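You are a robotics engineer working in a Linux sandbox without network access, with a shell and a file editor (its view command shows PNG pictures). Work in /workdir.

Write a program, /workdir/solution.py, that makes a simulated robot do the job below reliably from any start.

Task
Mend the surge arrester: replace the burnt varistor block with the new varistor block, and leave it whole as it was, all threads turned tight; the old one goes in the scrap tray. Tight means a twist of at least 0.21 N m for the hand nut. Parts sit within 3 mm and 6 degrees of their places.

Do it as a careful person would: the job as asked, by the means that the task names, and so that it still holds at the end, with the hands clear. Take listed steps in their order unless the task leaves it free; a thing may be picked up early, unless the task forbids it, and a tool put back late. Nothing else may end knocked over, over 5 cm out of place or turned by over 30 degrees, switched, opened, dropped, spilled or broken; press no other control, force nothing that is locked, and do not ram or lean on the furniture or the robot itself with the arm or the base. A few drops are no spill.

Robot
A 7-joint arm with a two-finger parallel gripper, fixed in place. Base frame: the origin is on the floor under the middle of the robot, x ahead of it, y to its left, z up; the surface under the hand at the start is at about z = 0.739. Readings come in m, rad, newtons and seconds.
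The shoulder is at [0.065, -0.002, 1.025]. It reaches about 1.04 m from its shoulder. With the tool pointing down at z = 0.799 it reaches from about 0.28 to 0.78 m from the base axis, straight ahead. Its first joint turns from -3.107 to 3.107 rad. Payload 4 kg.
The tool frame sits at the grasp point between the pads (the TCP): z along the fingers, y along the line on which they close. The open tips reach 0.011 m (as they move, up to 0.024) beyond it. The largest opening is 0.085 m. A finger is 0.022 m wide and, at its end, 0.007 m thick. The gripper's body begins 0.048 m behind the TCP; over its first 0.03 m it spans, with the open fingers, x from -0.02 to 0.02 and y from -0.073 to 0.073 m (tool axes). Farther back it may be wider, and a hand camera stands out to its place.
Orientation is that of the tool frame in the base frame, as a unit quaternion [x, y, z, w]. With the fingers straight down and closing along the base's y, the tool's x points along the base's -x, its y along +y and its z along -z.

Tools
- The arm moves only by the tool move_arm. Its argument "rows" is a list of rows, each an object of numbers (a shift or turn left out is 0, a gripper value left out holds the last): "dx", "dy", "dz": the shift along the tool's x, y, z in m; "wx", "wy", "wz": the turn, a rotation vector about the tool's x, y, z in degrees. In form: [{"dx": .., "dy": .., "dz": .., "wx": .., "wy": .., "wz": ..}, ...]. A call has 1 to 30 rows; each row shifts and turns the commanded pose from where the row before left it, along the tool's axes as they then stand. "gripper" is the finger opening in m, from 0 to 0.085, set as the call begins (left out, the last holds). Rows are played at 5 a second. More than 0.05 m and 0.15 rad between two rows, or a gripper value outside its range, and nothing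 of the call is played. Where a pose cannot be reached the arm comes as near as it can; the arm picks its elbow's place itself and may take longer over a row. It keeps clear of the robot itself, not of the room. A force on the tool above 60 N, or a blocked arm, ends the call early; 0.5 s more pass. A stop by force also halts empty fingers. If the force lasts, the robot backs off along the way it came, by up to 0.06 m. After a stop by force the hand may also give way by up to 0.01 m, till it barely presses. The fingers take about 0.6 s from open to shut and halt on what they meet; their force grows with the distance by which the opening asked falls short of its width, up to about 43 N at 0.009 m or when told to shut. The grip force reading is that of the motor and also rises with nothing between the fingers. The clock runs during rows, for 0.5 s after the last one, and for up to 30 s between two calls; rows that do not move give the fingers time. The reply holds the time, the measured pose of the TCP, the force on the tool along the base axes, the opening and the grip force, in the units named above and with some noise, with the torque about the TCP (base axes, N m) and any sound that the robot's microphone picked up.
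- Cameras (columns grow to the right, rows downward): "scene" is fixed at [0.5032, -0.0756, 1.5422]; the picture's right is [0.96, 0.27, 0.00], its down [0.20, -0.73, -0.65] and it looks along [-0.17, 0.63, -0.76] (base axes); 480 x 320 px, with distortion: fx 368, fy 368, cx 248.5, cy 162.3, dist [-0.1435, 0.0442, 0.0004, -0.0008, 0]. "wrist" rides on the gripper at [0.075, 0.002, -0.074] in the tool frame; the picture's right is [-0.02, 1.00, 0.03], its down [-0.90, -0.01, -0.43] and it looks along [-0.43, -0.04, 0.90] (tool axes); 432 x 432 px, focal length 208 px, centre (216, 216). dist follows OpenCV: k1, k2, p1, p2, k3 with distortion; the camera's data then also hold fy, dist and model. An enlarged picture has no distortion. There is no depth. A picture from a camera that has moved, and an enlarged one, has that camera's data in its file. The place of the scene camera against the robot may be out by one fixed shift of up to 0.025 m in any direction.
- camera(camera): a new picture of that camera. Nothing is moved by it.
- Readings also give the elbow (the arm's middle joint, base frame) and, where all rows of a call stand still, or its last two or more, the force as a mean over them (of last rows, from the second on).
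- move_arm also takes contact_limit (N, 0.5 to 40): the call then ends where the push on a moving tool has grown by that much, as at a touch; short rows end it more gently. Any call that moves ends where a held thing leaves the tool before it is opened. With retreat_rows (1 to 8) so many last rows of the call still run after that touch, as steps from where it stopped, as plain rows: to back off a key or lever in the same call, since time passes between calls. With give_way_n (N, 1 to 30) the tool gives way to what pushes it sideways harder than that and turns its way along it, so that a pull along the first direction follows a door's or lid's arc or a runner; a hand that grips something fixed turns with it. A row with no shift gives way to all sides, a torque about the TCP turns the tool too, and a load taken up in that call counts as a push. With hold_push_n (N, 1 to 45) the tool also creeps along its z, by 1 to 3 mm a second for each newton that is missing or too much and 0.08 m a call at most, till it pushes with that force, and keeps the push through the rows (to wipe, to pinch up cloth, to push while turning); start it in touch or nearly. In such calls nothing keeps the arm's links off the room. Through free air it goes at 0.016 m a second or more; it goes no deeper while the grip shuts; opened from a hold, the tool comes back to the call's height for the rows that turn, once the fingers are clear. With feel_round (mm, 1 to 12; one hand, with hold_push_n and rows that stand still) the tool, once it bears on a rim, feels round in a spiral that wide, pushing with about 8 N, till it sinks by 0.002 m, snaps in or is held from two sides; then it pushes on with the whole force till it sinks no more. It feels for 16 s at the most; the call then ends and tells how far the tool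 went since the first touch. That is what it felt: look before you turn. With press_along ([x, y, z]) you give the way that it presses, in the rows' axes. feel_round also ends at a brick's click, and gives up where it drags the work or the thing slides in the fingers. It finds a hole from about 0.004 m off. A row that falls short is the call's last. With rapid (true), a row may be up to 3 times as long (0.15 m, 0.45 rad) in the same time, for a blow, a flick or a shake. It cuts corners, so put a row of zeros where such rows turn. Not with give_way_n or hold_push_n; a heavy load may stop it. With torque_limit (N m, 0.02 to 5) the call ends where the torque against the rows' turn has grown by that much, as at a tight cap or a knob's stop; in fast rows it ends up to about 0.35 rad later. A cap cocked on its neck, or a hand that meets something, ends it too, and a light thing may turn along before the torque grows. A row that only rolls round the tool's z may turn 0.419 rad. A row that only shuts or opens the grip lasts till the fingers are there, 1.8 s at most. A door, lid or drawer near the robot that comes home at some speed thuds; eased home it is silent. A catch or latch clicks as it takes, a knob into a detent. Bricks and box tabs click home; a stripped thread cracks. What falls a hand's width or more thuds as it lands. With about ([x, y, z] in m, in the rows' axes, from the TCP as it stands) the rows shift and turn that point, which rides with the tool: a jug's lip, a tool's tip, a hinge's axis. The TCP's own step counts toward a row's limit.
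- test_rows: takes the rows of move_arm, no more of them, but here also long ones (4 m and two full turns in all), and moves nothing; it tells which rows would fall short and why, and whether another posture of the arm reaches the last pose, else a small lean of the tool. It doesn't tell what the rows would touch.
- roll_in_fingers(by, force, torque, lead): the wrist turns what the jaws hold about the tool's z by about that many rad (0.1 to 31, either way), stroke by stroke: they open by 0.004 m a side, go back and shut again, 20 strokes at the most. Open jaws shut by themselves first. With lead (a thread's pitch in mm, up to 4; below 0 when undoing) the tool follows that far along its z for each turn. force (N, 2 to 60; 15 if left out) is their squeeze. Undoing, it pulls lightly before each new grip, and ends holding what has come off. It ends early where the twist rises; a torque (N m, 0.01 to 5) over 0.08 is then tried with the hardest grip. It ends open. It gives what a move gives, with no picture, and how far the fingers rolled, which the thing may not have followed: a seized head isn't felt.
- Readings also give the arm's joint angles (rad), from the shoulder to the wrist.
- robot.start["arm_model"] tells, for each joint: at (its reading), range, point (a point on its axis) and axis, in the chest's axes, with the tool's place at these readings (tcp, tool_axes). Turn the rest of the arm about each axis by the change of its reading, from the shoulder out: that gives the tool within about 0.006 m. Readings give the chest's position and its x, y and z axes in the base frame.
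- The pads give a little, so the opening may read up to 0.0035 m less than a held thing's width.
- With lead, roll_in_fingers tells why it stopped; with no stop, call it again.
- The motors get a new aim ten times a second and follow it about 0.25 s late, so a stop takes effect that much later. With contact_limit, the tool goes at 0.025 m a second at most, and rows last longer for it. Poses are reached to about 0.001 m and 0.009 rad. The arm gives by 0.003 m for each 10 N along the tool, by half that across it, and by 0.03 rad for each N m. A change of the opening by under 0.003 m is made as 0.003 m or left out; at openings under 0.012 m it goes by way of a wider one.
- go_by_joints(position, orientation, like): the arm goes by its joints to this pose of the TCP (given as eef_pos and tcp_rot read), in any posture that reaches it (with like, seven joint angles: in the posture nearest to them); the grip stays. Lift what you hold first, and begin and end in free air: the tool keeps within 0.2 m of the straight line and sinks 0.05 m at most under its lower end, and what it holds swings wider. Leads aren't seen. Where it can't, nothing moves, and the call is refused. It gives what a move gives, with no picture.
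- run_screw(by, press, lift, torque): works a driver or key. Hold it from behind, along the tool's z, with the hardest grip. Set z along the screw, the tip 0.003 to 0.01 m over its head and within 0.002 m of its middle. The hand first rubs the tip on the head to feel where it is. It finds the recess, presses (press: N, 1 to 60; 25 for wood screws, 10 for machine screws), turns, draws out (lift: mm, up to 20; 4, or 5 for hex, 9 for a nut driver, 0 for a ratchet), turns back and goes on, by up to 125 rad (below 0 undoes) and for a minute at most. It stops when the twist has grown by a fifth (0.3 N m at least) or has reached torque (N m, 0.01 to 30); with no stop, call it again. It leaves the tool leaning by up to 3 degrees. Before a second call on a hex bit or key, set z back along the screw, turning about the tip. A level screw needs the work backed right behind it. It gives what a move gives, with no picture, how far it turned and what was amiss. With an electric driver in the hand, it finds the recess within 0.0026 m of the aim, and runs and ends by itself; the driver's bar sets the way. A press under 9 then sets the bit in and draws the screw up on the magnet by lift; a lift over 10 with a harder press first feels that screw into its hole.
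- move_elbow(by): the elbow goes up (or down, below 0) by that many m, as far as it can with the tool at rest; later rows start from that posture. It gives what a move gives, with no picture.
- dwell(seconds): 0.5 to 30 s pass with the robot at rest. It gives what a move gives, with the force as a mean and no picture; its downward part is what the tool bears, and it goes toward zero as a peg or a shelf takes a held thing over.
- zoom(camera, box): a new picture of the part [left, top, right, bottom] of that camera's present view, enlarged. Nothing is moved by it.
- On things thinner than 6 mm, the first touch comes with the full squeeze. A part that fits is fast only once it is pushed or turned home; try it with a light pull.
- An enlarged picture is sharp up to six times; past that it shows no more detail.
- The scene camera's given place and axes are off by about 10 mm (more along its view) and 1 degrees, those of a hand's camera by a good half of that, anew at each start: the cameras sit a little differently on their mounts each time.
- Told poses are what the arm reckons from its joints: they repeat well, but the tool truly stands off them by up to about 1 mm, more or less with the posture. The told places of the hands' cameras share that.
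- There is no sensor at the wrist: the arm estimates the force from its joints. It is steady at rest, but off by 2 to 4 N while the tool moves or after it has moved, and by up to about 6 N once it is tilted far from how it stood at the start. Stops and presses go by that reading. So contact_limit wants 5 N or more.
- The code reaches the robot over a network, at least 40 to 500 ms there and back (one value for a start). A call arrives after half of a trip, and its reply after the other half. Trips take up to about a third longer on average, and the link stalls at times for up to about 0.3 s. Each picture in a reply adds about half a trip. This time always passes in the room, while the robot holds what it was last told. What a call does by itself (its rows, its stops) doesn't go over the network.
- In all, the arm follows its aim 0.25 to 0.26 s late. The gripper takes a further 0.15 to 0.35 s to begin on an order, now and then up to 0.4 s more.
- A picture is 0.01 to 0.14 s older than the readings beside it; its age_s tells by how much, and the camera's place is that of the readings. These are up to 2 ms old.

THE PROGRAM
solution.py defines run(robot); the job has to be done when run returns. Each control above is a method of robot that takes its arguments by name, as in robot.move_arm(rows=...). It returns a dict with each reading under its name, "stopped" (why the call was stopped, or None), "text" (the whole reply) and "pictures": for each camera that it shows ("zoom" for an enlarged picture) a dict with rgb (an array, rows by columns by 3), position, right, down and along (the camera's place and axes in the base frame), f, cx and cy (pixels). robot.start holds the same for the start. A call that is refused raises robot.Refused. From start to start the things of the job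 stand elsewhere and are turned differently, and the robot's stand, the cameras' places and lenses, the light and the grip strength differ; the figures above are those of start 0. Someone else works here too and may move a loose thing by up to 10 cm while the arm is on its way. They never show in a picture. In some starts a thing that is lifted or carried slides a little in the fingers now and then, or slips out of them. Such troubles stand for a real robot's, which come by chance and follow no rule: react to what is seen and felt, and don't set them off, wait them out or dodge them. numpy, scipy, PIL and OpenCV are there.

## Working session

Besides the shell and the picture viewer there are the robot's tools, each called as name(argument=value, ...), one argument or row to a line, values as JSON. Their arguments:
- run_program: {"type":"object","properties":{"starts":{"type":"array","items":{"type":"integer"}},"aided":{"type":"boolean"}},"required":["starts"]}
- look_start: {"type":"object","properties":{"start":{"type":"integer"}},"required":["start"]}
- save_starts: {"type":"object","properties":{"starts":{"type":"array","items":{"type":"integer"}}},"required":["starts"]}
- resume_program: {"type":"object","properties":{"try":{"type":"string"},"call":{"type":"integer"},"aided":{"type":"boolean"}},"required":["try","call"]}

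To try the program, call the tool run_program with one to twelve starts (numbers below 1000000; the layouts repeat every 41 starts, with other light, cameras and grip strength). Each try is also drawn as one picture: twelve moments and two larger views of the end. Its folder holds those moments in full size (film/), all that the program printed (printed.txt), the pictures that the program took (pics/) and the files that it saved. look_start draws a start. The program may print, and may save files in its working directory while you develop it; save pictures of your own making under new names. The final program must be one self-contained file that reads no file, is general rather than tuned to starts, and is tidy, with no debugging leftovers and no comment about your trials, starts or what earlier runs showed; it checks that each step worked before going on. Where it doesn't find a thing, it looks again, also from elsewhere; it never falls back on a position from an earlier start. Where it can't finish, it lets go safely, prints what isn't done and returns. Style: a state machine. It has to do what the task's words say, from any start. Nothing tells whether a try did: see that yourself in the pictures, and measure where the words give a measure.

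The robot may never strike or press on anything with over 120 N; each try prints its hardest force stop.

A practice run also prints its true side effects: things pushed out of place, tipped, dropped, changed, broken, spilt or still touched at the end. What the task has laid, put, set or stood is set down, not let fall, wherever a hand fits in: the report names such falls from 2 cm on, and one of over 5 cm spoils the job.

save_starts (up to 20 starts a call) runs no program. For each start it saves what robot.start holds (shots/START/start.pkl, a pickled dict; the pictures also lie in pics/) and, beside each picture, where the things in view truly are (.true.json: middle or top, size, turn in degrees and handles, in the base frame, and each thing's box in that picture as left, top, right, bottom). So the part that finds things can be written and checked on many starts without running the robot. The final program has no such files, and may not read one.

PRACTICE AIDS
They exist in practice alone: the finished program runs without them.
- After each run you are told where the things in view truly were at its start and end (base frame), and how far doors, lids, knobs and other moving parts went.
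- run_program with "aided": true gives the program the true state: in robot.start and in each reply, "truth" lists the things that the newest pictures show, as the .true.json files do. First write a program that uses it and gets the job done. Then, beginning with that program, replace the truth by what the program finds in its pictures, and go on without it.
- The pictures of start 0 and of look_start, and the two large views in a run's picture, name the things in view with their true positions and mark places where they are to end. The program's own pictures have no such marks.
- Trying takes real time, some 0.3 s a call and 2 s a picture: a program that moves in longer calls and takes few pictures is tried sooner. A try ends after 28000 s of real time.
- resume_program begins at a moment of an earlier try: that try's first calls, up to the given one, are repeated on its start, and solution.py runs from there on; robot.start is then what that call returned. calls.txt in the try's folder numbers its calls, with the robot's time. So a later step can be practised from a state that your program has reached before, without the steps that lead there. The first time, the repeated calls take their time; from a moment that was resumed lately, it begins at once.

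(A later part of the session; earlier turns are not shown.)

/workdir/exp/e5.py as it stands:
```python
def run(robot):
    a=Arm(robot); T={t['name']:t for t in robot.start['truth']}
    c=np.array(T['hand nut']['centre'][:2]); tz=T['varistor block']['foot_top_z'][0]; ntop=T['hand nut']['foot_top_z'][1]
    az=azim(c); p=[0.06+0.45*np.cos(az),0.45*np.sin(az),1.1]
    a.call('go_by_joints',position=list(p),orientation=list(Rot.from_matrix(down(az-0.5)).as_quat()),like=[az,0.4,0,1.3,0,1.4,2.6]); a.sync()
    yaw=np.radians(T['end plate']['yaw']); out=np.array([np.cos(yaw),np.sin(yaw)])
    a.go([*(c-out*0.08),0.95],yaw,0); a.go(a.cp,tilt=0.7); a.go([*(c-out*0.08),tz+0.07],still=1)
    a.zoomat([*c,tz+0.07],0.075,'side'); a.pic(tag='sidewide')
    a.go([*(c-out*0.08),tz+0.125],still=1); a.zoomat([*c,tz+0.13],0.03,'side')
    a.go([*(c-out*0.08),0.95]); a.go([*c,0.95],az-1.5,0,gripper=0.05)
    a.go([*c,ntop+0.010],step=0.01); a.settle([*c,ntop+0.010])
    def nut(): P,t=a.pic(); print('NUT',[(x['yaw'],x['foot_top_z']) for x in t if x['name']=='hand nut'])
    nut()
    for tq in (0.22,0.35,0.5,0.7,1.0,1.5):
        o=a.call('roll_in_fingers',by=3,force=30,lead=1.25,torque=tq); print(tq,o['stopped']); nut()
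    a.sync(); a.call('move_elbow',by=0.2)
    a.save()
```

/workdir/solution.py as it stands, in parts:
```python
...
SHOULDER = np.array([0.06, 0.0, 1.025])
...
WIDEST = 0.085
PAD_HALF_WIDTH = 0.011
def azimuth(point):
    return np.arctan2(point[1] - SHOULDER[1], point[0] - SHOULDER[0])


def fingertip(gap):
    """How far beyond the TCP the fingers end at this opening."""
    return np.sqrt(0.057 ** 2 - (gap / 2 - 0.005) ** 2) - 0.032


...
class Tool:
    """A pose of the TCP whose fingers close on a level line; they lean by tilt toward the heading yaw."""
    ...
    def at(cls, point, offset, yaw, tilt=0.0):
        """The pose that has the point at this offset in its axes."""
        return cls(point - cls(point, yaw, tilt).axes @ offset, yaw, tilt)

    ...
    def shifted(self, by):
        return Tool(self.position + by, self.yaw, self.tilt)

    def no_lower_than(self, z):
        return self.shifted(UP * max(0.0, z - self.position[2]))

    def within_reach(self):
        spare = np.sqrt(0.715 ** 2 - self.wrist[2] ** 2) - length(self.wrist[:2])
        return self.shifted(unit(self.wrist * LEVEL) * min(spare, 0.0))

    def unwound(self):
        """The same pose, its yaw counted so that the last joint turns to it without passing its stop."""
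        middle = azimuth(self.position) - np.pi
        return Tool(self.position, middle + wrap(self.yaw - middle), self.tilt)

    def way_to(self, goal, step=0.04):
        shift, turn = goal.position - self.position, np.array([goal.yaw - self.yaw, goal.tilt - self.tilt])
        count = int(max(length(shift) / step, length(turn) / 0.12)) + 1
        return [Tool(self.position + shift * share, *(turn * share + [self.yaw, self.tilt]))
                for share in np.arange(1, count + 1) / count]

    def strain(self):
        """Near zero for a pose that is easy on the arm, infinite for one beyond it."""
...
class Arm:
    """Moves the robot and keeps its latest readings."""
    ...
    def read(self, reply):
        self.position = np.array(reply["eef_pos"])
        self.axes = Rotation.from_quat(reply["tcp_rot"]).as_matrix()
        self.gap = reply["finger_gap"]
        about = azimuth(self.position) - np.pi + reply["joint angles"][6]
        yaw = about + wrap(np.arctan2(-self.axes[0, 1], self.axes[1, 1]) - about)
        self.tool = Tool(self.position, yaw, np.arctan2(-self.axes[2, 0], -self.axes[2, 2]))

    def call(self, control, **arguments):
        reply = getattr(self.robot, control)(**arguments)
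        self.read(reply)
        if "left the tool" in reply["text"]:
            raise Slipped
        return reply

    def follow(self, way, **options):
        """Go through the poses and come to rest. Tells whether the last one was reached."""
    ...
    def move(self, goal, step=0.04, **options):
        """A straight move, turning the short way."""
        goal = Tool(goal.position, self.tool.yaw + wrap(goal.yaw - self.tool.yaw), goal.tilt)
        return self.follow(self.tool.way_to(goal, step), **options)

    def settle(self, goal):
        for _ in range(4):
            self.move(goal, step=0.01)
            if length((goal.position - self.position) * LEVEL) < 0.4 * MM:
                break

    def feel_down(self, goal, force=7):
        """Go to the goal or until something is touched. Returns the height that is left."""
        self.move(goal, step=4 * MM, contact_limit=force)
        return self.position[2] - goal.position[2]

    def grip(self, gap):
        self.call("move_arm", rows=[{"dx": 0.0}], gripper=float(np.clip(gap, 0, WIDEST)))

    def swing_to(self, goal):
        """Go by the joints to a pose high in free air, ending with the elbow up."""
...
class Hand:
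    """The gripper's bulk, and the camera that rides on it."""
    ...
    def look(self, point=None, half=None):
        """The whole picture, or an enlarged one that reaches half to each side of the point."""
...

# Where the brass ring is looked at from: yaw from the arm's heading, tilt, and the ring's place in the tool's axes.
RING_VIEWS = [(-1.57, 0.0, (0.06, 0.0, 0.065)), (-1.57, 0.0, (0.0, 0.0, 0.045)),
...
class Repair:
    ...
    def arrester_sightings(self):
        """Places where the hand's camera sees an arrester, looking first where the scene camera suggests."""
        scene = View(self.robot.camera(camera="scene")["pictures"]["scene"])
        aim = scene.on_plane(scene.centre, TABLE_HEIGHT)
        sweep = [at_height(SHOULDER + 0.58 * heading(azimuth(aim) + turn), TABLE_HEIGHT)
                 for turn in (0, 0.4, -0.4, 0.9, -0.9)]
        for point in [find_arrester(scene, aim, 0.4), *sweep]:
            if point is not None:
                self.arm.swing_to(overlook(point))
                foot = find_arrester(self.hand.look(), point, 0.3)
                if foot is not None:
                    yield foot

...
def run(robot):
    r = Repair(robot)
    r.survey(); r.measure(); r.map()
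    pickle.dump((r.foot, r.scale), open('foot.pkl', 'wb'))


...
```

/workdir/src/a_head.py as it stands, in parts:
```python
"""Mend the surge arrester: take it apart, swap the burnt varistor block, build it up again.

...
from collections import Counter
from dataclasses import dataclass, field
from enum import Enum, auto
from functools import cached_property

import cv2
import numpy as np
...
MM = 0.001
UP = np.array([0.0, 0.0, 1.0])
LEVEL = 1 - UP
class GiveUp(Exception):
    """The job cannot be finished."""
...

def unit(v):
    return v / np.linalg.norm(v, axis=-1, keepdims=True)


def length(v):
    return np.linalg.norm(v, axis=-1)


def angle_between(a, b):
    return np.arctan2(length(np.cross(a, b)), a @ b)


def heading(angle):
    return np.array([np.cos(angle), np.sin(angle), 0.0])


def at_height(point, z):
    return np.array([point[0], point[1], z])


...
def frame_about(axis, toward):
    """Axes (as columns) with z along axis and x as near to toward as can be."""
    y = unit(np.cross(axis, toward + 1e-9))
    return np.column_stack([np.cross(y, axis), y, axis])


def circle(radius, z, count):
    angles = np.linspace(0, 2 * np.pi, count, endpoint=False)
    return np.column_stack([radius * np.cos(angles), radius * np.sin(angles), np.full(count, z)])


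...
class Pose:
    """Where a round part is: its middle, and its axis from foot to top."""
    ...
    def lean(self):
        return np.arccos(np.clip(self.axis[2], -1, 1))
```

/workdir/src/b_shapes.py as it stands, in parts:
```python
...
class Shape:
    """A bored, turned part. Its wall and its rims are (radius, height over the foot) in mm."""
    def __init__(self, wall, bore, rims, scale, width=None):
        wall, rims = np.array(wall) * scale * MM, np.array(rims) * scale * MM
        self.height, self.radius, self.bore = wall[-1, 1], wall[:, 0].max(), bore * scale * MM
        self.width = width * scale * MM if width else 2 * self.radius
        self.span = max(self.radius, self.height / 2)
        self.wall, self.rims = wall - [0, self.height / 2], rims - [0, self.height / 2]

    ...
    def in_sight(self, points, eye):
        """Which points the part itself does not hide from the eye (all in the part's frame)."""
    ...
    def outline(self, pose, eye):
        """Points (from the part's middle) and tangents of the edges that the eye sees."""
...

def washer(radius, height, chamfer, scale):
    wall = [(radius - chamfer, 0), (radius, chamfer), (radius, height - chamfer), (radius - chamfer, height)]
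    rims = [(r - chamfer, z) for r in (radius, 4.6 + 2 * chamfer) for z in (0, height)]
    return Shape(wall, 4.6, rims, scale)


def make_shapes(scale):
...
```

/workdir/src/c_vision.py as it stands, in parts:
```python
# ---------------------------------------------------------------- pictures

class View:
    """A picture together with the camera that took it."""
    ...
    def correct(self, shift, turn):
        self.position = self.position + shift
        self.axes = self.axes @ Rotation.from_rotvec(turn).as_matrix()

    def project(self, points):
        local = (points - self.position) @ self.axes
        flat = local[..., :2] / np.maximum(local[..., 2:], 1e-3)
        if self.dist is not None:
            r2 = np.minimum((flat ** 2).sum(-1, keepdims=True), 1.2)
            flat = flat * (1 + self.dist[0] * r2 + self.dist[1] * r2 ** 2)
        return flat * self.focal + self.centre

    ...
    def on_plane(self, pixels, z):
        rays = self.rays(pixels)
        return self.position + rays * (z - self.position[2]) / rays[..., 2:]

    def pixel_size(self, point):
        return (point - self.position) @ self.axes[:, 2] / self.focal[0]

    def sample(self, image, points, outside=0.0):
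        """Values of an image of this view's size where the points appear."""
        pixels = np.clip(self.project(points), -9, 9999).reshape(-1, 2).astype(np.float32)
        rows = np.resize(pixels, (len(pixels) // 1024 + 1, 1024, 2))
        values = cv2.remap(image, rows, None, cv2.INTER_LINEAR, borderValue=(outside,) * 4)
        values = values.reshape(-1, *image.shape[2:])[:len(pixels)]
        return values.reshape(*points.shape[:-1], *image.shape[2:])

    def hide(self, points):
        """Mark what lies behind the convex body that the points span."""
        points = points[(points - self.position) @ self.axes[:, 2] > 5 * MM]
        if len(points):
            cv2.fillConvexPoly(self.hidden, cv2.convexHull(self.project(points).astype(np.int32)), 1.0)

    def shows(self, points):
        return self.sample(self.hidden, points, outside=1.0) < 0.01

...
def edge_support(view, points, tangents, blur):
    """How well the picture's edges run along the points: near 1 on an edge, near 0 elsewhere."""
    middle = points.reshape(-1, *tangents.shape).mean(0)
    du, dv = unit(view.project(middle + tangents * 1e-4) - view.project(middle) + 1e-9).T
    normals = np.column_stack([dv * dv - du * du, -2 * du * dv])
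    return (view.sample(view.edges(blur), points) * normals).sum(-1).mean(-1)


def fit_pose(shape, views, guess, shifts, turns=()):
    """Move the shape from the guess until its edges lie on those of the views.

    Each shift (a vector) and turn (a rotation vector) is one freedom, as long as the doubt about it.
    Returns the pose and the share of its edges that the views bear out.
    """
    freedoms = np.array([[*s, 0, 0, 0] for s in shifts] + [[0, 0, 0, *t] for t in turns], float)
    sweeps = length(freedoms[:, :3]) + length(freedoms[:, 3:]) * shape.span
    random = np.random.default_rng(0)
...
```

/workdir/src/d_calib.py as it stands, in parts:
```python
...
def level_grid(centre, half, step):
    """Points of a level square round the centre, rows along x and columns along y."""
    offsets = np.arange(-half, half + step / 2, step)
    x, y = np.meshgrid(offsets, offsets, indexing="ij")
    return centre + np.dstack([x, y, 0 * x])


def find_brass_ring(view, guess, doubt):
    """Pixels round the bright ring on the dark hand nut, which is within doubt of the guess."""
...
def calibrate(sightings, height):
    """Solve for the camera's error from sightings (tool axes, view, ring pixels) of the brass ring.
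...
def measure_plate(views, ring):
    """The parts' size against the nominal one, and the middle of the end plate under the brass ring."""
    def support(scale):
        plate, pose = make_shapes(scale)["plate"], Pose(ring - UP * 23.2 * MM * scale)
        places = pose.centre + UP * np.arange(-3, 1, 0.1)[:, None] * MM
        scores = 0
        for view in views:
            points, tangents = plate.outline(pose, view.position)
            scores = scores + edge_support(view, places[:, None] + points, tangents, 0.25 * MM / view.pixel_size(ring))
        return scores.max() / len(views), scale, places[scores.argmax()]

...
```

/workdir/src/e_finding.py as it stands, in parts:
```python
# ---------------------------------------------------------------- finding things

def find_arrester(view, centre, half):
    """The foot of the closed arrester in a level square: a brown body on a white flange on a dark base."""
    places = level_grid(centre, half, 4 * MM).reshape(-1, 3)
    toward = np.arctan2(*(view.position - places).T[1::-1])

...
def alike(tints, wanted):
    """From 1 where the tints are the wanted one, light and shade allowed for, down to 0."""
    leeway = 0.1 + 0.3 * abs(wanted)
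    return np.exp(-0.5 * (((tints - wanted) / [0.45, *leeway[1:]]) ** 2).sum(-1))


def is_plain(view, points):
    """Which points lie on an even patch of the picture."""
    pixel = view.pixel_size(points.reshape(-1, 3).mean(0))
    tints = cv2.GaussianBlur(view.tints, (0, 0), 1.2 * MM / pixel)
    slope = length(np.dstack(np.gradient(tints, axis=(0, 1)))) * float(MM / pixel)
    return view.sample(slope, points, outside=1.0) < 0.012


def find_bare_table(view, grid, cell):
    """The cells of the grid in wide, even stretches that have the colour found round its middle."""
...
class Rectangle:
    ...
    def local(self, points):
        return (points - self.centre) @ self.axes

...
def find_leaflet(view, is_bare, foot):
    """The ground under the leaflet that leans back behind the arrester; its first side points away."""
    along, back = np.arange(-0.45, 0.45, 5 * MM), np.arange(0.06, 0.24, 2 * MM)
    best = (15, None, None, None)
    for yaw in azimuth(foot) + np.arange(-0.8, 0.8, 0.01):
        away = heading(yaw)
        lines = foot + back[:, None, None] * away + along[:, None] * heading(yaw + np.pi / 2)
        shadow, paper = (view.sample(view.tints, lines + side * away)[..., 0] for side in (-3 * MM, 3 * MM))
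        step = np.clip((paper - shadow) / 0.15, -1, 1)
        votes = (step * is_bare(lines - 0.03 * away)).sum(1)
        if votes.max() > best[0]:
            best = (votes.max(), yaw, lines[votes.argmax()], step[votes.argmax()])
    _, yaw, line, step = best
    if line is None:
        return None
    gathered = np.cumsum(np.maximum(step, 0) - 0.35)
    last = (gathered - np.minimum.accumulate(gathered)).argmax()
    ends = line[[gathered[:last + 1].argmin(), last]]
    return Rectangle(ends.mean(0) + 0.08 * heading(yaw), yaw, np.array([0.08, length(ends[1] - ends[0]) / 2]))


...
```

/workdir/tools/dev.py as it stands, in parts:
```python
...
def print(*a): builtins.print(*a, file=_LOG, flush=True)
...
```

View /workdir/v/a.png

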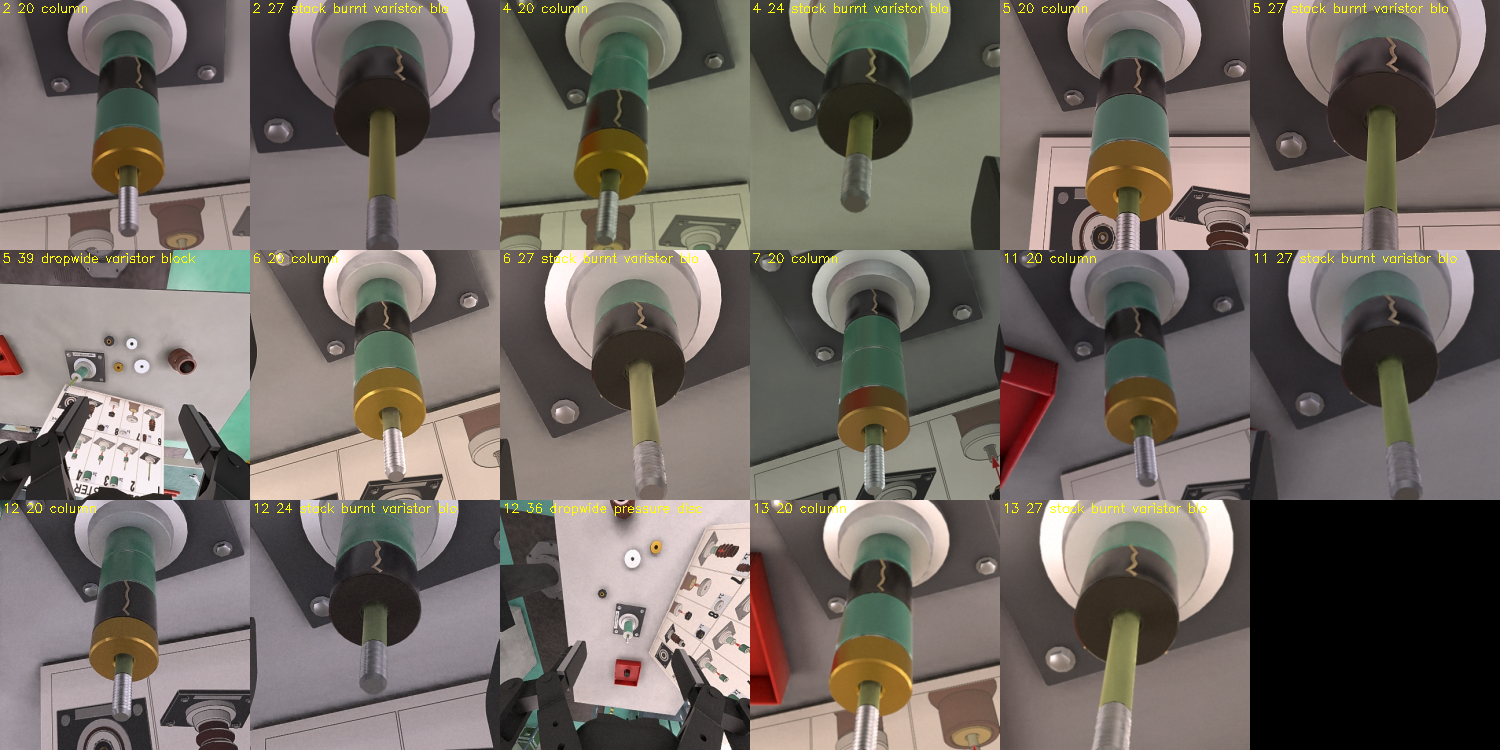

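```bash
cd /workdir && python - <<'E'
s=open('src/b_shapes.py').read()
i=s.index('def washer(')
s=s[:i].rstrip('\n')+'''

    def rest_height(self, lean):
        """The height of the middle over a floor on which the part bears at this lean."""
        return (self.wall @ [np.sin(lean), -np.cos(lean)]).max()

    def hull(self, pose):
        points = np.vstack([circle(r, z, 8) for r, z in self.wall])
        return pose.centre + points @ frame_about(pose.axis, heading(1.0)).T


def washer(radius, height, chamfer, scale, bore=4.6):
    wall = [(radius - chamfer, 0), (radius, chamfer), (radius, height - chamfer), (radius - chamfer, height)]
    return Shape(wall, bore, [(r, z) for r in (radius - chamfer, bore + chamfer) for z in (0, height)], scale)


# Tints (see View.tints) less that of the table.
STEEL, GREEN, BRASS = (0.15, 0.01, 0.0), (-0.3, -0.26, 0.1), (-0.3, 0.18, 0.62)
BROWN, BLACK = (-0.55, 0.38, 0.15), (-0.95, 0.04, 0.02)


@dataclass(eq=False)
class Part:
    name: str
    shape: Shape
    paint: list             # (radius, height) in mm of circles just under its skin, each with its tint
    grip_depth: float       # mm from its top down to the fingertips when it stands
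    two_way: bool = True    # whether either end may be its top
    seat: Pose = None       # where it belongs on the rod
    pose: Pose = None       # where it was last seen, None while it is held

    def skin(self, pose, eye):
        """Points (from the part's middle) that face the eye, and the tints that they should have."""
        shape, frame = self.shape, frame_about(pose.axis, eye - pose.centre)
        points = np.vstack([circle(r, z, 12) for r, z, _ in self.paint]) * shape.scale * MM - UP * shape.height / 2
        seen = shape.in_sight(points, (eye - pose.centre) @ frame)
        return points[seen] @ frame.T, np.repeat([tint for *_, tint in self.paint], 12, axis=0)[seen]

    def resting_axes(self):
        ends = [UP, *map(heading, np.arange(0, np.pi, np.pi / 10))]
        return ends if self.two_way else ends + [-end for end in ends]


def make_block(name, scale, face=STEEL, side=GREEN):
    paint = [(10, 0.3, face), (10, 22.4, face), (14.85, 6, side), (14.85, 17, side)]
    return Part(name, washer(15.15, 22.7, 0.6, scale), paint, 19.5)


def make_disc(scale):
    paint = [(10, 0.3, BRASS), (10, 11.1, BRASS), (14.85, 5.7, BRASS)]
    return Part("pressure disc", washer(15.15, 11.4, 0.7, scale), paint, 9.8)


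def make_housing(scale):
    crests = (14, 30.5, 47)
    ribs = [(r, z + up) for z in crests for r, up in ((21.2, -2.1), (27.5, -2), (27.5, 0.5), (21.2, 9))]
    wall = [(21.2, 0), *ribs, (21.2, 78.7), (20.6, 79.3)]
    rims = [(20.6, 79.3), (16.6, 79), (21, 0), (16.6, 0), *((27.5, z) for z in crests)]
    paint = [(18.6, 79, BROWN), (18.6, 0.3, BROWN), (20.9, 68, BROWN), *((24.5, z + 4, BROWN) for z in crests)]
    return Part("porcelain housing", Shape(wall, 16.6, rims, scale, width=42.4), paint, 19, two_way=False)


def make_plate(scale):
    paint = [(14, 0.3, STEEL), (14, 11.1, STEEL), (23.25, 5.7, STEEL)]
    return Part("end plate", washer(23.55, 11.4, 1.05, scale), paint, 9.8)


def make_nut(scale):
    wall = [(7.5, 0), (7.5, 4), (13, 4.1), (13.6, 5), (13.6, 15.7), (12.25, 17.2)]
    rims = [(5.68, 17.3), (4.05, 17.3), (12.25, 17.2), (13.6, 15.7), (13.6, 4.5), (7.5, 0), (4.05, 0)]
    paint = [(9, 16.9, BLACK), (13.3, 10, BLACK), (10.5, 4.35, BLACK),
             (4.9, 16.9, BRASS), (7.2, 2, BRASS), (6.5, 0.3, BRASS)]
    return Part("hand nut", Shape(wall, 4.05, rims, scale), paint, 14.5, two_way=False)


'''
s=s.replace("        self.height, self.radius, self.bore = wall[-1, 1], wall[:, 0].max(), bore * scale * MM\n","        self.scale, self.height, self.radius, self.bore = scale, wall[-1, 1], wall[:, 0].max(), bore * scale * MM\n")
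open('src/b_shapes.py','w').write(s)

s=open('src/d_calib.py').read()
s=s.replace('make_shapes(scale)["plate"]','make_plate(scale).shape')
open('src/d_calib.py','w').write(s)

s=open('src/c_vision.py').read()
i=s.index('def fit_pose')
s=s[:i]+'''def fit_pose(shape, view, guess, shifts, turns=()):
    """Move the shape from the guess until its edges lie on those of the view.

    Each shift (a vector) and turn (a rotation vector) is one freedom, as long as the doubt about it.
    Returns the pose and the share of its edges that the view bears out.
    """
    freedoms = np.array([[*s, 0, 0, 0] for s in shifts] + [[0, 0, 0, *t] for t in turns], float)
    sweeps = length(freedoms[:, :3]) + length(freedoms[:, 3:]) * shape.span
    random = np.random.default_rng(0)

    def moved(amounts):
        step = amounts @ freedoms
        return Pose(guess.centre + step[:3], Rotation.from_rotvec(step[3:]).apply(guess.axis))

    best, spread = np.zeros(len(freedoms)), np.eye(len(freedoms))
    for blur, count in ((0.9 * MM, 250), (0.6 * MM, 100), (0.35 * MM, 50), (0.2 * MM, 50)):
        points, tangents = shape.outline(moved(best), view.position)
        points = Rotation.from_rotvec(-best @ freedoms[:, 3:]).apply(points)
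        spread = spread + np.diag(np.minimum(1.5 * blur / sweeps, 0.5) ** 2)
        for _ in range(5):
            trials = random.multivariate_normal(best, spread, count * len(freedoms))
            trials[0] = best
            steps = trials @ freedoms
            placed = points @ Rotation.from_rotvec(-steps[:, 3:]).as_matrix() + guess.centre + steps[:, None, :3]
            scores = edge_support(view, placed, tangents, blur / view.pixel_size(guess.centre))
            order = np.argsort(0.004 * (trials ** 2).sum(1) - scores)
            best, score = trials[order[0]], scores[order[0]]
            elite = trials[order[:20]] - best
            spread = 0.1 * spread + 0.7 * elite.T @ elite / len(elite)
    return moved(best), score


def fit_freely(shape, view, guess, turn=0.12):
    return fit_pose(shape, view, guess, np.eye(3) * 3 * MM, frame_about(guess.axis, heading(1.0)).T[:2] * turn)


'''
open('src/c_vision.py','w').write(s)

s=open('src/e_finding.py').read()
s=s.replace("""    leeway = 0.1 + 0.3 * abs(wanted)
    return np.exp(-0.5 * (((tints - wanted) / [0.45, *leeway[1:]]) ** 2).sum(-1))""","""    leeway = [0.45, 0.1, 0.1] + abs(wanted) * [0, 0.3, 0.3]
    return np.exp(-0.5 * (((tints - wanted) / leeway) ** 2).sum(-1))""")
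s=s.replace("step = np.clip((paper - shadow) / 0.15, -1, 1)","step = np.clip((paper - shadow) / 0.15, -1, 1) * ~is_bare(lines + 0.03 * away)")
s=s.replace("0.08 * heading(yaw), yaw, np.array([0.08,","0.1 * heading(yaw), yaw, np.array([0.1,")
s+='''def likeness(part, view, table_tint, pose, shifts=np.zeros((1, 3)), blur=0.5 * MM):
    """For each shift of the pose, how much the view looks like the part there, by outline and colour."""
    middles = pose.centre + shifts[:, None]
    points, tangents = part.shape.outline(pose, view.position)
    skin, tints = part.skin(pose, view.position)
    edges = edge_support(view, middles + points, tangents, blur / view.pixel_size(pose.centre))
    return edges * alike(view.sample(view.tints, middles + skin) - table_tint, tints).mean(-1)


def resting_poses(part, view, table_tint, tiles):
    """For each way to rest on each tile of the floor, the likeness and pose that suit best; the best first."""
    shifts, found = level_grid(np.zeros(3), TILE / 2, 2 * MM).reshape(-1, 3), []
    for tile in tiles:
        if length(view.sample(view.edges(2.0), tile + 1.6 * shifts + UP * part.shape.height / 2)).mean() < 0.03:
            continue
        for axis in part.resting_axes():
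            centre = tile + UP * part.shape.rest_height(np.arccos(axis[2]))
            scores = likeness(part, view, table_tint, Pose(centre, axis), shifts, 1.3 * MM)
            found.append((scores.max(), Pose(centre + shifts[scores.argmax()], axis)))
    return sorted(found, key=lambda entry: -entry[0])


'''
s=s.replace("finding things\n\n","finding things\n\nTILE = 0.028\n\n\n")
open('src/e_finding.py','w').write(s)
E
cat > src/g_bench.py <<'E'
# ---------------------------------------------------------------- what stands on the table

class Bench:
    """A map of the table round the arrester, whose foot and scale are known."""

    CELL = 2 * MM
    LEAFLET_SLOPE = 1.45
    TRAY_FLOOR, TRAY_RIM = 0.004, 0.034

    def __init__(self, view, foot, scale):
        self.foot, self.scale = foot, scale
        self.rod_top = foot[2] + 132.5 * MM * scale
        self.grid = level_grid(foot, 0.56, self.CELL)
        self.bare = find_bare_table(view, self.grid, self.CELL)
        self.leaflet = find_leaflet(view, self.is_bare, foot)
        self.tray = self.tray_in(view)
        self.parts = []

    def is_bare(self, points):
        cells = np.clip(np.round((points - self.grid[0, 0]) / self.CELL).astype(int), 0, len(self.grid) - 1)
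        return self.bare[cells[..., 0], cells[..., 1]]

    def table_tint(self, view):
        points = self.grid[self.bare]
        points = points[view.shows(points)]
        return np.median(view.sample(view.tints, points) if len(points) > 50 else view.tints.reshape(-1, 3), axis=0)

    def tray_in(self, view):
        return find_tray(view, self.grid, self.CELL, self.table_tint(view))

    def off_axis(self, points):
        return length((points - self.foot) * LEVEL)

    def tiles_in(self, view, centre, half):
        """Tiles of the floor round the centre on which the view could show a loose part."""
        if self.leaflet:
            corners = np.array([(-1, -1), (-1, 1), (1, 1), (1, -1)]) * self.leaflet.half
            rise = (corners[:, :1] + self.leaflet.half[0]) * self.LEAFLET_SLOPE
            view.hide(self.leaflet.centre + corners @ self.leaflet.axes.T + UP * rise)
        tiles = level_grid(at_height(centre, self.foot[2] + 2 * MM), half, TILE).reshape(-1, 3)
        return tiles[view.shows(tiles[:, None] + circle(TILE / 2, 0, 4)).any(1)]

    def posts(self):
        """The arrester's base, its rod and the parts as upright cylinders: middle, radius, top."""
        for radius, top in ((54, 7), (37, 14), (27, 29), (6, 134)):
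            yield self.foot, radius * MM * self.scale, self.foot[2] + top * MM * self.scale
        for part in self.parts:
            if part.pose:
                hull = part.shape.hull(part.pose)
                yield part.pose.centre, length((hull - part.pose.centre) * LEVEL).max(), hull[:, 2].max()

    def overlap(self, points, margin, but=None):
        """How far the points must rise to clear the table and all on it (but one pose) with a margin sideways."""
        tops = np.full(points.shape[:-1], self.foot[2])
        for centre, radius, top in self.posts():
            if not (but and centre is but.centre):
                tops[(length(points[..., :2] - centre[:2]) < radius + margin) & (tops < top)] = top
        if self.tray:
            outside = self.tray.outside(points) + 3 * MM
            tray = np.where(abs(outside) < 4 * MM + margin, self.TRAY_RIM, self.TRAY_FLOOR * (outside < 0))
            tops = np.maximum(tops, self.foot[2] + tray)
        if self.leaflet:
            behind = self.leaflet.local(points)[..., 0] + self.leaflet.half[0] + margin
            sheet = (self.leaflet.outside(points) < margin) * behind * self.LEAFLET_SLOPE
            tops = np.maximum(tops, self.foot[2] + sheet)
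        return (tops - points[..., 2]).max(-1)

    def free_spot(self):
        """A place near the arrester and easy to reach, with room for a part and the hand."""
        room = ndimage.distance_transform_edt(self.bare, self.CELL)
        for centre, radius, top in self.posts():
            keep_off = radius + 0.2 * (top - self.foot[2]) - 0.02
            room = np.minimum(room, length(self.grid[..., :2] - centre[:2]) - keep_off)
        awkward = np.maximum(abs(length(self.grid[..., :2] - SHOULDER[:2]) - 0.53) - 0.07, 0)
        cost = self.off_axis(self.grid) + 10 * np.maximum(0.08 - room, 0) + 5 * awkward
        return self.grid.reshape(-1, 3)[cost.argmin()]

    def rule_out(self, spot):
        self.bare &= length(self.grid - spot) > 0.02


E
cat > src/h_handler.py <<'E'
# ---------------------------------------------------------------- handling one part

YAWS = np.radians(np.arange(-345, 0, 7.5))
TILTS = np.radians([0, 10, -10, 20, -20, 30, -30, 35, -40, -48, -55])
PLUMB = np.radians(4)
HOVER = 0.04
SEEN = 0.25

# Room left round the hand, spare opening of the fingers, and the cost of making do with that little.
FITS = ((0.012, 0.02, 0.0), (0.004, 0.014, 1.0), (-0.002, 0.008, 12.0))


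@dataclass
class Stance:
    """A pose in which to take or leave a part, with the fingers' opening for it."""
    tool: Tool
    gap: float
    cost: float


def overlook(point, distance=0.4, turn=-0.4):
    """A pose high over the table from which the hand's camera sees all round the point."""
    point = point + heading(azimuth(point)) * max(0.0, 0.44 - length(point[:2] - SHOULDER[:2]))
    return Tool.at(point, (-0.03, 0, distance), azimuth(point) + turn, 0.1).within_reach()


def upright_tilt(hold):
    """The tool's tilt at which a part that is held so (a pose in the tool's axes) stands upright."""
    return np.arctan2(-hold.axis[0], -hold.axis[2])


class Handler:
    """Plans and makes the hand's moves among the things on the bench."""

    def __init__(self, hand, bench):
        self.arm, self.hand, self.bench = hand.arm, hand, bench
        self.part = self.hold = None

    # -------- planning

    def stances(self, options, part):
        """Those of the options (cost, tool) that the arm can come down to without touching, the best first."""
        ranked = []
        for cost, tool in options:
            carried = self.bench.rod_top + 0.04 + part.shape.height - part.grip_depth * MM * part.shape.scale
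            cost += tool.strain() + tool.no_lower_than(carried).strain()
            ranked.append((cost + 0.2 * abs(tool.unwound().yaw - azimuth(tool.position) + 1.0), tool))
        gaps = [min(part.shape.width + spare, WIDEST) for _, spare, _ in FITS]
        bulks = [self.hand.points(gap) for gap in gaps]
        tries = [(cost + FITS[fit][2], tool, fit) for cost, tool in ranked if cost < np.inf for fit in range(len(FITS))]
        for cost, tool, fit in sorted(tries, key=lambda entry: entry[0]):
            if self.bench.overlap(tool.position + bulks[fit] @ tool.axes.T, FITS[fit][0], but=part.pose) < 0:
                yield Stance(tool, gaps[fit], cost)

    @staticmethod
    def hold_of(part, tool):
        """How the part, where it is now, comes to sit between fingers that close in this pose."""
        axis = part.pose.axis @ tool.axes
        axis = unit(axis * ([0, 1, 0] if abs(axis[1]) > 0.7 else [1, 0, 1]))
        return Pose((part.pose.centre - tool.position) @ tool.axes * [1, 0, 1],
                    -axis if part.two_way and axis[2] > 0 else axis)

    def grasp_options(self, part):
        shape, pose = part.shape, part.pose
        depth = part.grip_depth * MM * shape.scale
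        if abs(pose.axis[2]) > np.cos(2 * PLUMB):
            yaws = azimuth(pose.centre) + YAWS
        else:
            yaws = np.arctan2(pose.axis[1], pose.axis[0]) + np.array([0, np.pi])
        waist = pose.centre + pose.axis * (shape.height / 2 - 0.5 * depth)
        for tilt in TILTS:
            corner = 7 * MM * np.cos(tilt) + PAD_HALF_WIDTH * abs(np.sin(tilt))
            if pose.lean < 2 * PLUMB:
                rise = corner - 0.5 * depth
            else:
                rise = max(0.0, shape.hull(pose)[:, 2].min() + 2 * MM + corner - waist[2])
            for yaw, spare in product(yaws, (0, 0.15 * depth, 0.35 * depth)):
                tool = Tool.at(waist + UP * (rise + spare), (0, 0, fingertip(shape.width) - 7 * MM), yaw, tilt)
                needed = upright_tilt(self.hold_of(part, tool))
                beyond = abs(needed - np.clip(needed, TILTS.min(), TILTS.max()))
                yield 3 * abs(needed) + 20 * (beyond > 0.2) + spare / MM, tool

    def plan_grasp(self, part, for_rod):
        """The best grasp; if it is for the rod and there is any such, one in which the part goes straight on."""
        fallback, suits = None, {}
        for stance in self.stances(self.grasp_options(part), part):
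            fallback = fallback or stance
            if not for_rod or stance.cost > fallback.cost + 6:
                break
            hold = self.hold_of(part, stance.tool)
            key = round(upright_tilt(hold), 1)
            if key not in suits:
                suits[key] = self.plan_seating(part, hold) is not None
            if suits[key]:
                return stance
        if fallback is None:
            raise GiveUp(f"the hand cannot get at the {part.name}")
        return fallback

    def plan_seating(self, part, hold):
        tilt = upright_tilt(hold)
        if not -PLUMB < tilt < 0.65:
            return None
        options = [(0.0, Tool.at(part.seat.centre, hold.centre, yaw, tilt)) for yaw in azimuth(self.bench.foot) + YAWS]
        stance = next(self.stances(options, part), None)
        return stance if stance and stance.cost < FITS[-1][2] + 8 else None

    def plan_release(self, spots):
        """How to leave the held part on one of the spots: upright, or else lying across the arm's heading."""
        needed, options = upright_tilt(self.hold), []
        tilts = [needed + off for off in (0, -0.1, 0.1, -0.2, 0.2, -np.pi / 2, np.pi / 2)]
        for (rank, spot), tilt, turn in product(enumerate(spots), tilts, YAWS):
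            if TILTS.min() - 0.15 < tilt < TILTS.max() + 0.1:
                pose = Pose(spot, Tool(spot, turn, tilt).axes @ self.hold.axis)
                middle = spot + UP * (self.part.shape.rest_height(pose.lean) + 3 * MM)
                cost = rank + 20 * pose.lean + 20 * pose.axis[0] ** 2
                options.append((cost, Tool.at(middle, self.hold.centre, azimuth(spot) + turn, tilt)))
        return next(self.stances(options, self.part), None)

    # -------- moving

    def clear_height(self, way):
        """The TCP's height at which the hand and what it holds pass over everything on the way."""
        bulk = self.hand.points(self.arm.gap)
        if self.part:
            bulk = np.vstack([bulk, self.part.shape.hull(self.hold)])
        points = np.array([tool.position * LEVEL + bulk @ tool.axes.T for tool in way])
        return self.bench.overlap(points, 0.025).max() + 0.01

    def travel(self, goal):
        """Up, across and down to the goal; by way of easy poses where the direct way is beyond the arm."""
        start, goal = self.arm.tool, goal.unwound()
        easy = [Tool(at_height(SHOULDER + 0.52 * heading(azimuth(end.position)), end.position[2]), end.yaw)
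                for end in (start, goal)]
        for stops in ([start, goal], [start, *easy, goal]):
            height = self.clear_height([start, *way_through(stops)])
            stops = [stop.no_lower_than(height) for stop in stops]
            if all(tool.strain() < np.inf for tool in way_through(stops)):
                break
        way = start.way_to(stops[0], 0.025) + way_through(stops) + stops[-1].way_to(goal, 0.025)
        if not self.arm.follow(way):
            raise Hindered

    def rise(self):
        self.arm.move(self.arm.tool.no_lower_than(self.clear_height([self.arm.tool])), step=0.02)

    def close_on(self, part):
        """Grip the part. Tells whether the fingers stopped at its width."""
        self.arm.grip(part.shape.width - 0.012)
        return abs(self.arm.gap - part.shape.width + MM) < 4 * MM

    def take_over(self, part):
        self.part, self.hold = part, self.hold_of(part, self.arm.tool)
        part.pose = None

    def let_go(self, gap):
        if self.part:
            self.part.pose = self.held_pose()
        self.part = self.hold = None
        self.arm.grip(gap)

    # -------- looking

    def held_pose(self):
        return Pose(self.arm.position + self.arm.axes @ self.hold.centre, self.arm.axes @ self.hold.axis)

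    def look_at(self, part, pose):
        return self.hand.look(pose.centre, part.shape.span + 0.022)

    def check_hold(self):
        """See how the part sits in the fingers now. Tells whether it has moved in them."""
        shape, expected = self.part.shape, self.held_pose()
        if self.arm.gap < shape.width - 6 * MM:
            raise Slipped
        view = self.look_at(self.part, expected)
        across = self.arm.axes[:, 1]
        pose, support = fit_pose(shape, view, expected, np.array([4 * UP, 0.7 * across, 0.2 * np.cross(UP, across)]) * MM)
        turned, better = fit_pose(shape, view, expected, self.arm.axes.T * [[4], [0.7], [4]] * MM, [0.15 * across])
        print('    hold', (pose.centre - expected.centre) @ self.arm.axes * 1000, round(support, 2), (turned.centre - expected.centre) @ self.arm.axes * 1000, round(angle_between(turned.axis, expected.axis), 3), round(better, 2))  # DEV
        if better > support + 0.08:
            pose = Pose(turned.centre, turned.axis if angle_between(turned.axis, pose.axis) > 0.04 else pose.axis)
        self.hold = Pose((pose.centre - self.arm.position) @ self.arm.axes, pose.axis @ self.arm.axes)
        return max(support, better) > 0.35

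    def confirm(self, part, expected, rise=0.0):
        """The part's pose if a close look shows it near the expected one, give or take rise in height."""
        view = self.look_at(part, expected)
        if expected.lean < PLUMB:
            pose, _ = fit_pose(part.shape, view, Pose(expected.centre), np.diag([3 * MM, 3 * MM, rise + 0.02 * MM]))
        else:
            pose, _ = fit_freely(part.shape, view, expected)
        score = likeness(part, view, self.bench.table_tint(view), pose)[0]
        print('    confirm', part.name, (pose.centre - expected.centre) * 1000, pose.axis, round(_, 2), round(score, 2))  # DEV
        return pose if score > SEEN else None

    def search(self, part, centre, half=0.15):
        """The pose of the part if it rests in view round the centre, in whatever way."""
        view = self.hand.look(centre, half)
        tried = [other.pose.centre for other in self.bench.parts if other is not part and other.pose]
        tried, looks = [self.bench.foot, *tried], 0
        for score, rough in resting_poses(part, view, self.bench.table_tint(view), self.bench.tiles_in(view, centre, 1.3 * half)):
            if score < 0.6 * SEEN or looks == 3:
                break
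            if length((np.array(tried) - rough.centre) * LEVEL).min() > 0.022:
                tried, looks = [*tried, rough.centre], looks + 1
                print('    rough', round(score, 2), rough)  # DEV
                pose = self.examine(part, rough)
                if pose:
                    return pose
        return None

    def examine(self, part, rough):
        """The part's pose by a close look at a rough one, if it is the part that rests there."""
        view, table = self.look_at(part, rough), self.bench.foot[2]
        tint = self.bench.table_tint(view)
        guesses = resting_poses(part, view, tint, [at_height(rough.centre, table + 2 * MM)])
        poses = [fit_freely(part.shape, view, guess)[0] for guess in [rough] + [pose for _, pose in guesses[:4]]]
        scores = [likeness(part, view, tint, pose)[0] for pose in poses]
        pose = poses[np.argmax(scores)]
        print('    examine', np.round(scores, 2), pose)  # DEV
        if max(scores) < SEEN:
            return None
        if pose.lean < PLUMB and abs(pose.centre[2] - part.shape.height / 2 - table) < 3.5 * MM:
            return Pose(view.on_plane(view.project(pose.centre), table + part.shape.height / 2))
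        return pose


def way_through(stops):
    """The poses from the first stop on through the others, with a short rest at each."""
    return [tool for here, there in zip(stops, stops[1:]) for tool in (here, *here.way_to(there))] + stops[-1:]


E
cat > src/k_repair.py <<'E'
# ---------------------------------------------------------------- the job

TABLE_HEIGHT = 0.739
THREAD_PITCH = 1.25     # mm
TIGHT = 0.45            # N m

# Where the brass ring is looked at from: yaw from the arm's heading, tilt, and the ring's place in the tool's axes.
RING_VIEWS = [(-1.57, 0.0, (0.06, 0.0, 0.065)), (-1.57, 0.45, (0.0, 0.0, 0.055)), (-1.57, -0.45, (0.0, 0.0, 0.045)),
              (-3.1, 0.0, (0.0, 0.0, 0.035)), (-2.0, 0.0, (0.0, 0.0, 0.035)), (-0.8, 0.0, (0.0, 0.0, 0.035)),
              (-0.8, 0.0, (0.04, 0.06, 0.07)), (-0.8, 0.0, (0.04, -0.06, 0.07)), (-0.8, 0.2, (0.0, 0.0, 0.16))]


class State(Enum):
    SURVEY = auto()
    MEASURE = auto()
    MAP = auto()
    CHOOSE = auto()
    INSPECT = auto()
    FIND = auto()
    PICK_UP = auto()
    UNSCREW = auto()
    LIFT = auto()
    SET_DOWN = auto()
    FIND_TRAY = auto()
    PUT_ON = auto()
    TIGHTEN = auto()
    CHECK = auto()
    DONE = auto()


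class Place(Enum):
    TABLE = auto()
    TRAY = auto()
    ROD = auto()


class Repair:
    """The state machine. Each state is a method of its name that returns the next state."""

    TRIES = 10

    def __init__(self, robot):
        self.robot = robot
        self.arm = Arm(robot)
        self.hand = Hand(self.arm)
        self.sightings = self.arrester_sightings()
        self.visits = Counter()
        self.foot = self.scale = self.bench = self.handler = None
        self.spare = self.burnt = self.disc = self.nut = None
        self.stack = []                 # the parts on the rod, from the bottom up
        self.to_fit = []                # the parts that are to go on, from the top down
        self.part = self.goal = None    # the part whose turn it is, and its place

    def run(self):
        state = State.SURVEY
        try:
            while state is not State.DONE:
                state = self.step(state)
            print("The arrester is mended, its nut is tight, and the burnt block is in the scrap tray.")
        except (GiveUp, self.robot.Refused) as reason:
            self.give_up(reason)

    def step(self, state):
        _G['state'] = f"{state.name} {self.part.name if self.part else ''}"; print('STATE', _G['state'], self.goal)  # DEV
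        self.visits[state, self.part, self.goal] += 1
        if self.visits[state, self.part, self.goal] > self.TRIES:
            raise GiveUp(f"the step {state.name} keeps failing")
        try:
            return getattr(self, state.name.lower())()
        except Slipped:
            print(f"The {self.part.name} slipped out of the fingers.")
            self.handler.let_go(self.part.shape.width + 0.014)
            return State.FIND
        except Hindered:
            print('HINDERED')  # DEV
            return state

    # -------- getting to know the bench

    def arrester_sightings(self):
        """Places where the hand's camera sees an arrester, looking first where the scene camera suggests."""
        scene = View(self.robot.camera(camera="scene")["pictures"]["scene"])
        aim = scene.on_plane(scene.centre, TABLE_HEIGHT)
        sweep = [at_height(SHOULDER + 0.58 * heading(azimuth(aim) + turn), TABLE_HEIGHT)
                 for turn in (0, 0.3, -0.3, 0.8, -0.8)]
        for point in [find_arrester(scene, aim, 0.4), *sweep]:
            if point is not None:
                self.arm.swing_to(overlook(point))
                foot = find_arrester(self.hand.look(), point, 0.25)
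                if foot is not None:
                    yield foot

    def survey(self):
        self.arm.grip(WIDEST)
        self.foot = next(self.sightings, None)
        if self.foot is None:
            raise GiveUp("the arrester was not found")
        return State.MEASURE

    def measure(self):
        """Find the rod's axis, the parts' size and the camera's error from views all round the nut."""
        ring, sightings = self.foot + UP * 0.143, []
        for number, (turn, tilt, offset) in enumerate(RING_VIEWS):
            self.arm.move(Tool.at(ring, offset, azimuth(ring) + turn, tilt).within_reach())
            view = self.hand.look(ring, 0.04 if sightings else 0.05)
            pixels = find_brass_ring(view, ring, 0.03)
            if pixels is not None:
                sightings.append((self.arm.axes, view, pixels))
                shift, twist, ring, misfit = calibrate(sightings, self.foot[2] + 0.143)
            elif len(sightings) <= number / 2:
                break
        if len(sightings) >= len(RING_VIEWS) - 1 and misfit < 0.4 * MM:
            for axes, view, _ in sightings:
                view.correct(axes @ shift, twist)
            support, self.scale, plate = measure_plate([view for _, view, _ in sightings], ring)
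            print('CAL', shift, twist, ring, round(misfit * 1000, 2), round(support, 2), self.scale)  # DEV
            if support > 0.2:
                self.hand.correct(shift, twist)
                self.foot = plate - UP * 114.3 * MM * self.scale
                return State.MAP
        self.arm.move(overlook(self.foot))
        return State.SURVEY

    def map(self):
        self.arm.move(overlook(self.foot))
        self.bench = Bench(self.hand.look(), self.foot, self.scale)
        self.handler = Handler(self.hand, self.bench)
        self.spare = make_block("new varistor block", self.scale)
        self.disc, self.nut = make_disc(self.scale), make_nut(self.scale)
        blocks = [make_block("sound varistor block", self.scale) for _ in range(3)]
        self.stack = [*blocks, self.disc, make_housing(self.scale), make_plate(self.scale), self.nut]
        for part, height in zip(self.stack, (29, 51.7, 74.4, 97.1, 29, 108.6, 120)):
            part.pose = part.seat = Pose(self.foot + UP * (height * MM * self.scale + part.shape.height / 2))
        self.bench.parts = [*self.stack, self.spare]
        print('MAP', self.foot, self.bench.tray, self.bench.leaflet); pickle.dump((self.foot, self.scale), open('foot.pkl', 'wb'))  # DEV
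        self.seek(self.spare, (self.foot + self.bench.tray.centre) / 2 if self.bench.tray else self.foot)
        return State.CHOOSE

    def seek(self, part, near):
        """Look for a loose part: near a place from two sides, then farther and farther round it."""
        near = at_height(near, self.foot[2])
        around = near + np.vstack([circle(0.2, 0, 6), circle(0.4, 0, 10)])
        around = around[abs(length(around[:, :2] - SHOULDER[:2]) - 0.55) < 0.27]
        self.handler.rise()
        self.arm.grip(WIDEST)
        for point, turn in [(near, -0.6), (near, -2.4), *((point, -0.6) for point in around), (near, -4.6)]:
            self.handler.travel(overlook(point, 0.27, turn))
            pose = self.handler.search(part, point)
            if pose:
                part.pose = pose
                return
        raise GiveUp(f"the {part.name} was not found")

    def find(self):
        part = self.part
        if self.bench.off_axis(part.pose.centre) < 0.03:
            self.handler.rise()
            self.arm.grip(WIDEST)
            self.face_the_rod(part.seat.centre)
            pose = self.handler.confirm(part, part.seat, rise=5 * MM)
            if pose:
                part.pose = pose
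                return State.PICK_UP
        near, part.pose = part.pose.centre, Pose(at_height(part.pose.centre, self.foot[2] + part.shape.height / 2))
        self.seek(part, near)
        return State.PICK_UP

    def find_tray(self):
        near = self.bench.tray.centre if self.bench.tray else self.foot
        for point in [near, self.foot, *(near + circle(0.15, 0, 4))]:
            self.handler.travel(overlook(point))
            tray = self.bench.tray_in(self.hand.look())
            if tray:
                self.bench.tray = tray
                return State.SET_DOWN if self.handler.part else State.CHECK
        raise GiveUp("the scrap tray was not found")

    def face_the_rod(self, point, turn=-1.2):
        tool = Tool.at(point, (0, 0, 0.1), azimuth(point) + turn, 0.35).within_reach()
        self.handler.travel(tool.no_lower_than(self.handler.clear_height([tool])))

    # -------- deciding

    def choose(self):
        if self.burnt is None and self.stack[-1] is self.disc:
            return State.INSPECT
        if self.burnt is None or self.burnt in self.stack:
            self.part = self.stack.pop()
            self.goal = Place.TRAY if self.part is self.burnt else Place.TABLE
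            self.to_fit.append(self.spare if self.part is self.burnt else self.part)
        elif self.to_fit:
            self.part, self.goal = self.to_fit[-1], Place.ROD
        else:
            return State.FIND_TRAY
        return State.PICK_UP

    def inspect(self):
        """The burnt block is the one of the three whose side is dark and not green."""
        blocks, turn = self.stack[:3], -0.7 - 0.5 * self.visits[State.INSPECT, self.part, self.goal]
        self.face_the_rod(blocks[1].seat.centre, turn)
        view = self.hand.look(blocks[1].seat.centre, 0.05)
        side = circle(blocks[1].shape.radius, 0, 40)
        side = side[unit(side) @ unit((view.position - self.foot) * LEVEL) > 0.5]
        charred = [np.median(view.sample(view.tints, block.seat.centre + side) @ [-0.3, 1, 0]) for block in blocks]
        print('    charred', charred)  # DEV
        if max(charred) - np.median(charred) < 0.2:
            return State.INSPECT
        self.burnt = blocks[np.argmax(charred)]
        self.burnt.name, self.burnt.paint = "burnt varistor block", [(r, z, BLACK) for r, z, _ in self.burnt.paint]
        self.spare.seat = self.burnt.seat
        return State.CHOOSE

    # -------- moving a part

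    def pick_up(self):
        part, handler = self.part, self.handler
        grasp = handler.plan_grasp(part, for_rod=self.goal is Place.ROD)
        print('    grasp', grasp, round(grasp.tool.yaw - azimuth(grasp.tool.position), 2))  # DEV
        self.arm.grip(grasp.gap)
        handler.travel(grasp.tool.shifted(UP * HOVER))
        expected, seen = part.pose, handler.confirm(part, part.pose)
        if seen is None:
            return State.FIND
        part.pose = seen
        if length(seen.centre - expected.centre) > 4 * MM or angle_between(seen.axis, expected.axis) > 0.12:
            return State.PICK_UP
        tool = grasp.tool.shifted(seen.centre - expected.centre)
        self.arm.settle(tool.shifted(UP * 0.025))
        if self.arm.feel_down(tool) < 0.3 * part.grip_depth * MM:
            if part is self.nut and self.bench.off_axis(seen.centre) < 5 * MM:
                return State.UNSCREW
            if handler.close_on(part):
                handler.take_over(part)
                return State.LIFT
        handler.let_go(grasp.gap)
        return State.FIND

    def centre_on_nut(self):
        """Bring the open fingers back round the nut, at the height where it is seen. Returns its gap to its seat."""
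        nut = self.nut
        seen = self.handler.confirm(nut, nut.pose, rise=3 * MM)
        if seen is None:
            raise Slipped
        nut.pose = Pose(at_height(self.foot, seen.centre[2]))
        below = fingertip(nut.shape.width) - nut.grip_depth * MM * self.scale + nut.shape.height / 2
        self.arm.settle(Tool.at(nut.pose.centre, (0, 0, below), self.arm.tool.yaw))
        return nut.pose.centre[2] - nut.seat.centre[2]

    def unscrew(self):
        firm = self.visits[State.UNSCREW, self.part, self.goal] > 4
        reply = self.arm.call("roll_in_fingers", by=-31, force=60 if firm else 35, lead=-THREAD_PITCH)
        if "come off" not in reply["text"]:
            self.centre_on_nut()
            return State.UNSCREW
        self.nut.pose = Pose(self.nut.seat.centre + UP * 0.01)
        self.handler.take_over(self.nut)
        return State.LIFT

    def lift(self):
        """Draw the part straight up, off the rod if it is on it."""
        handler = self.handler
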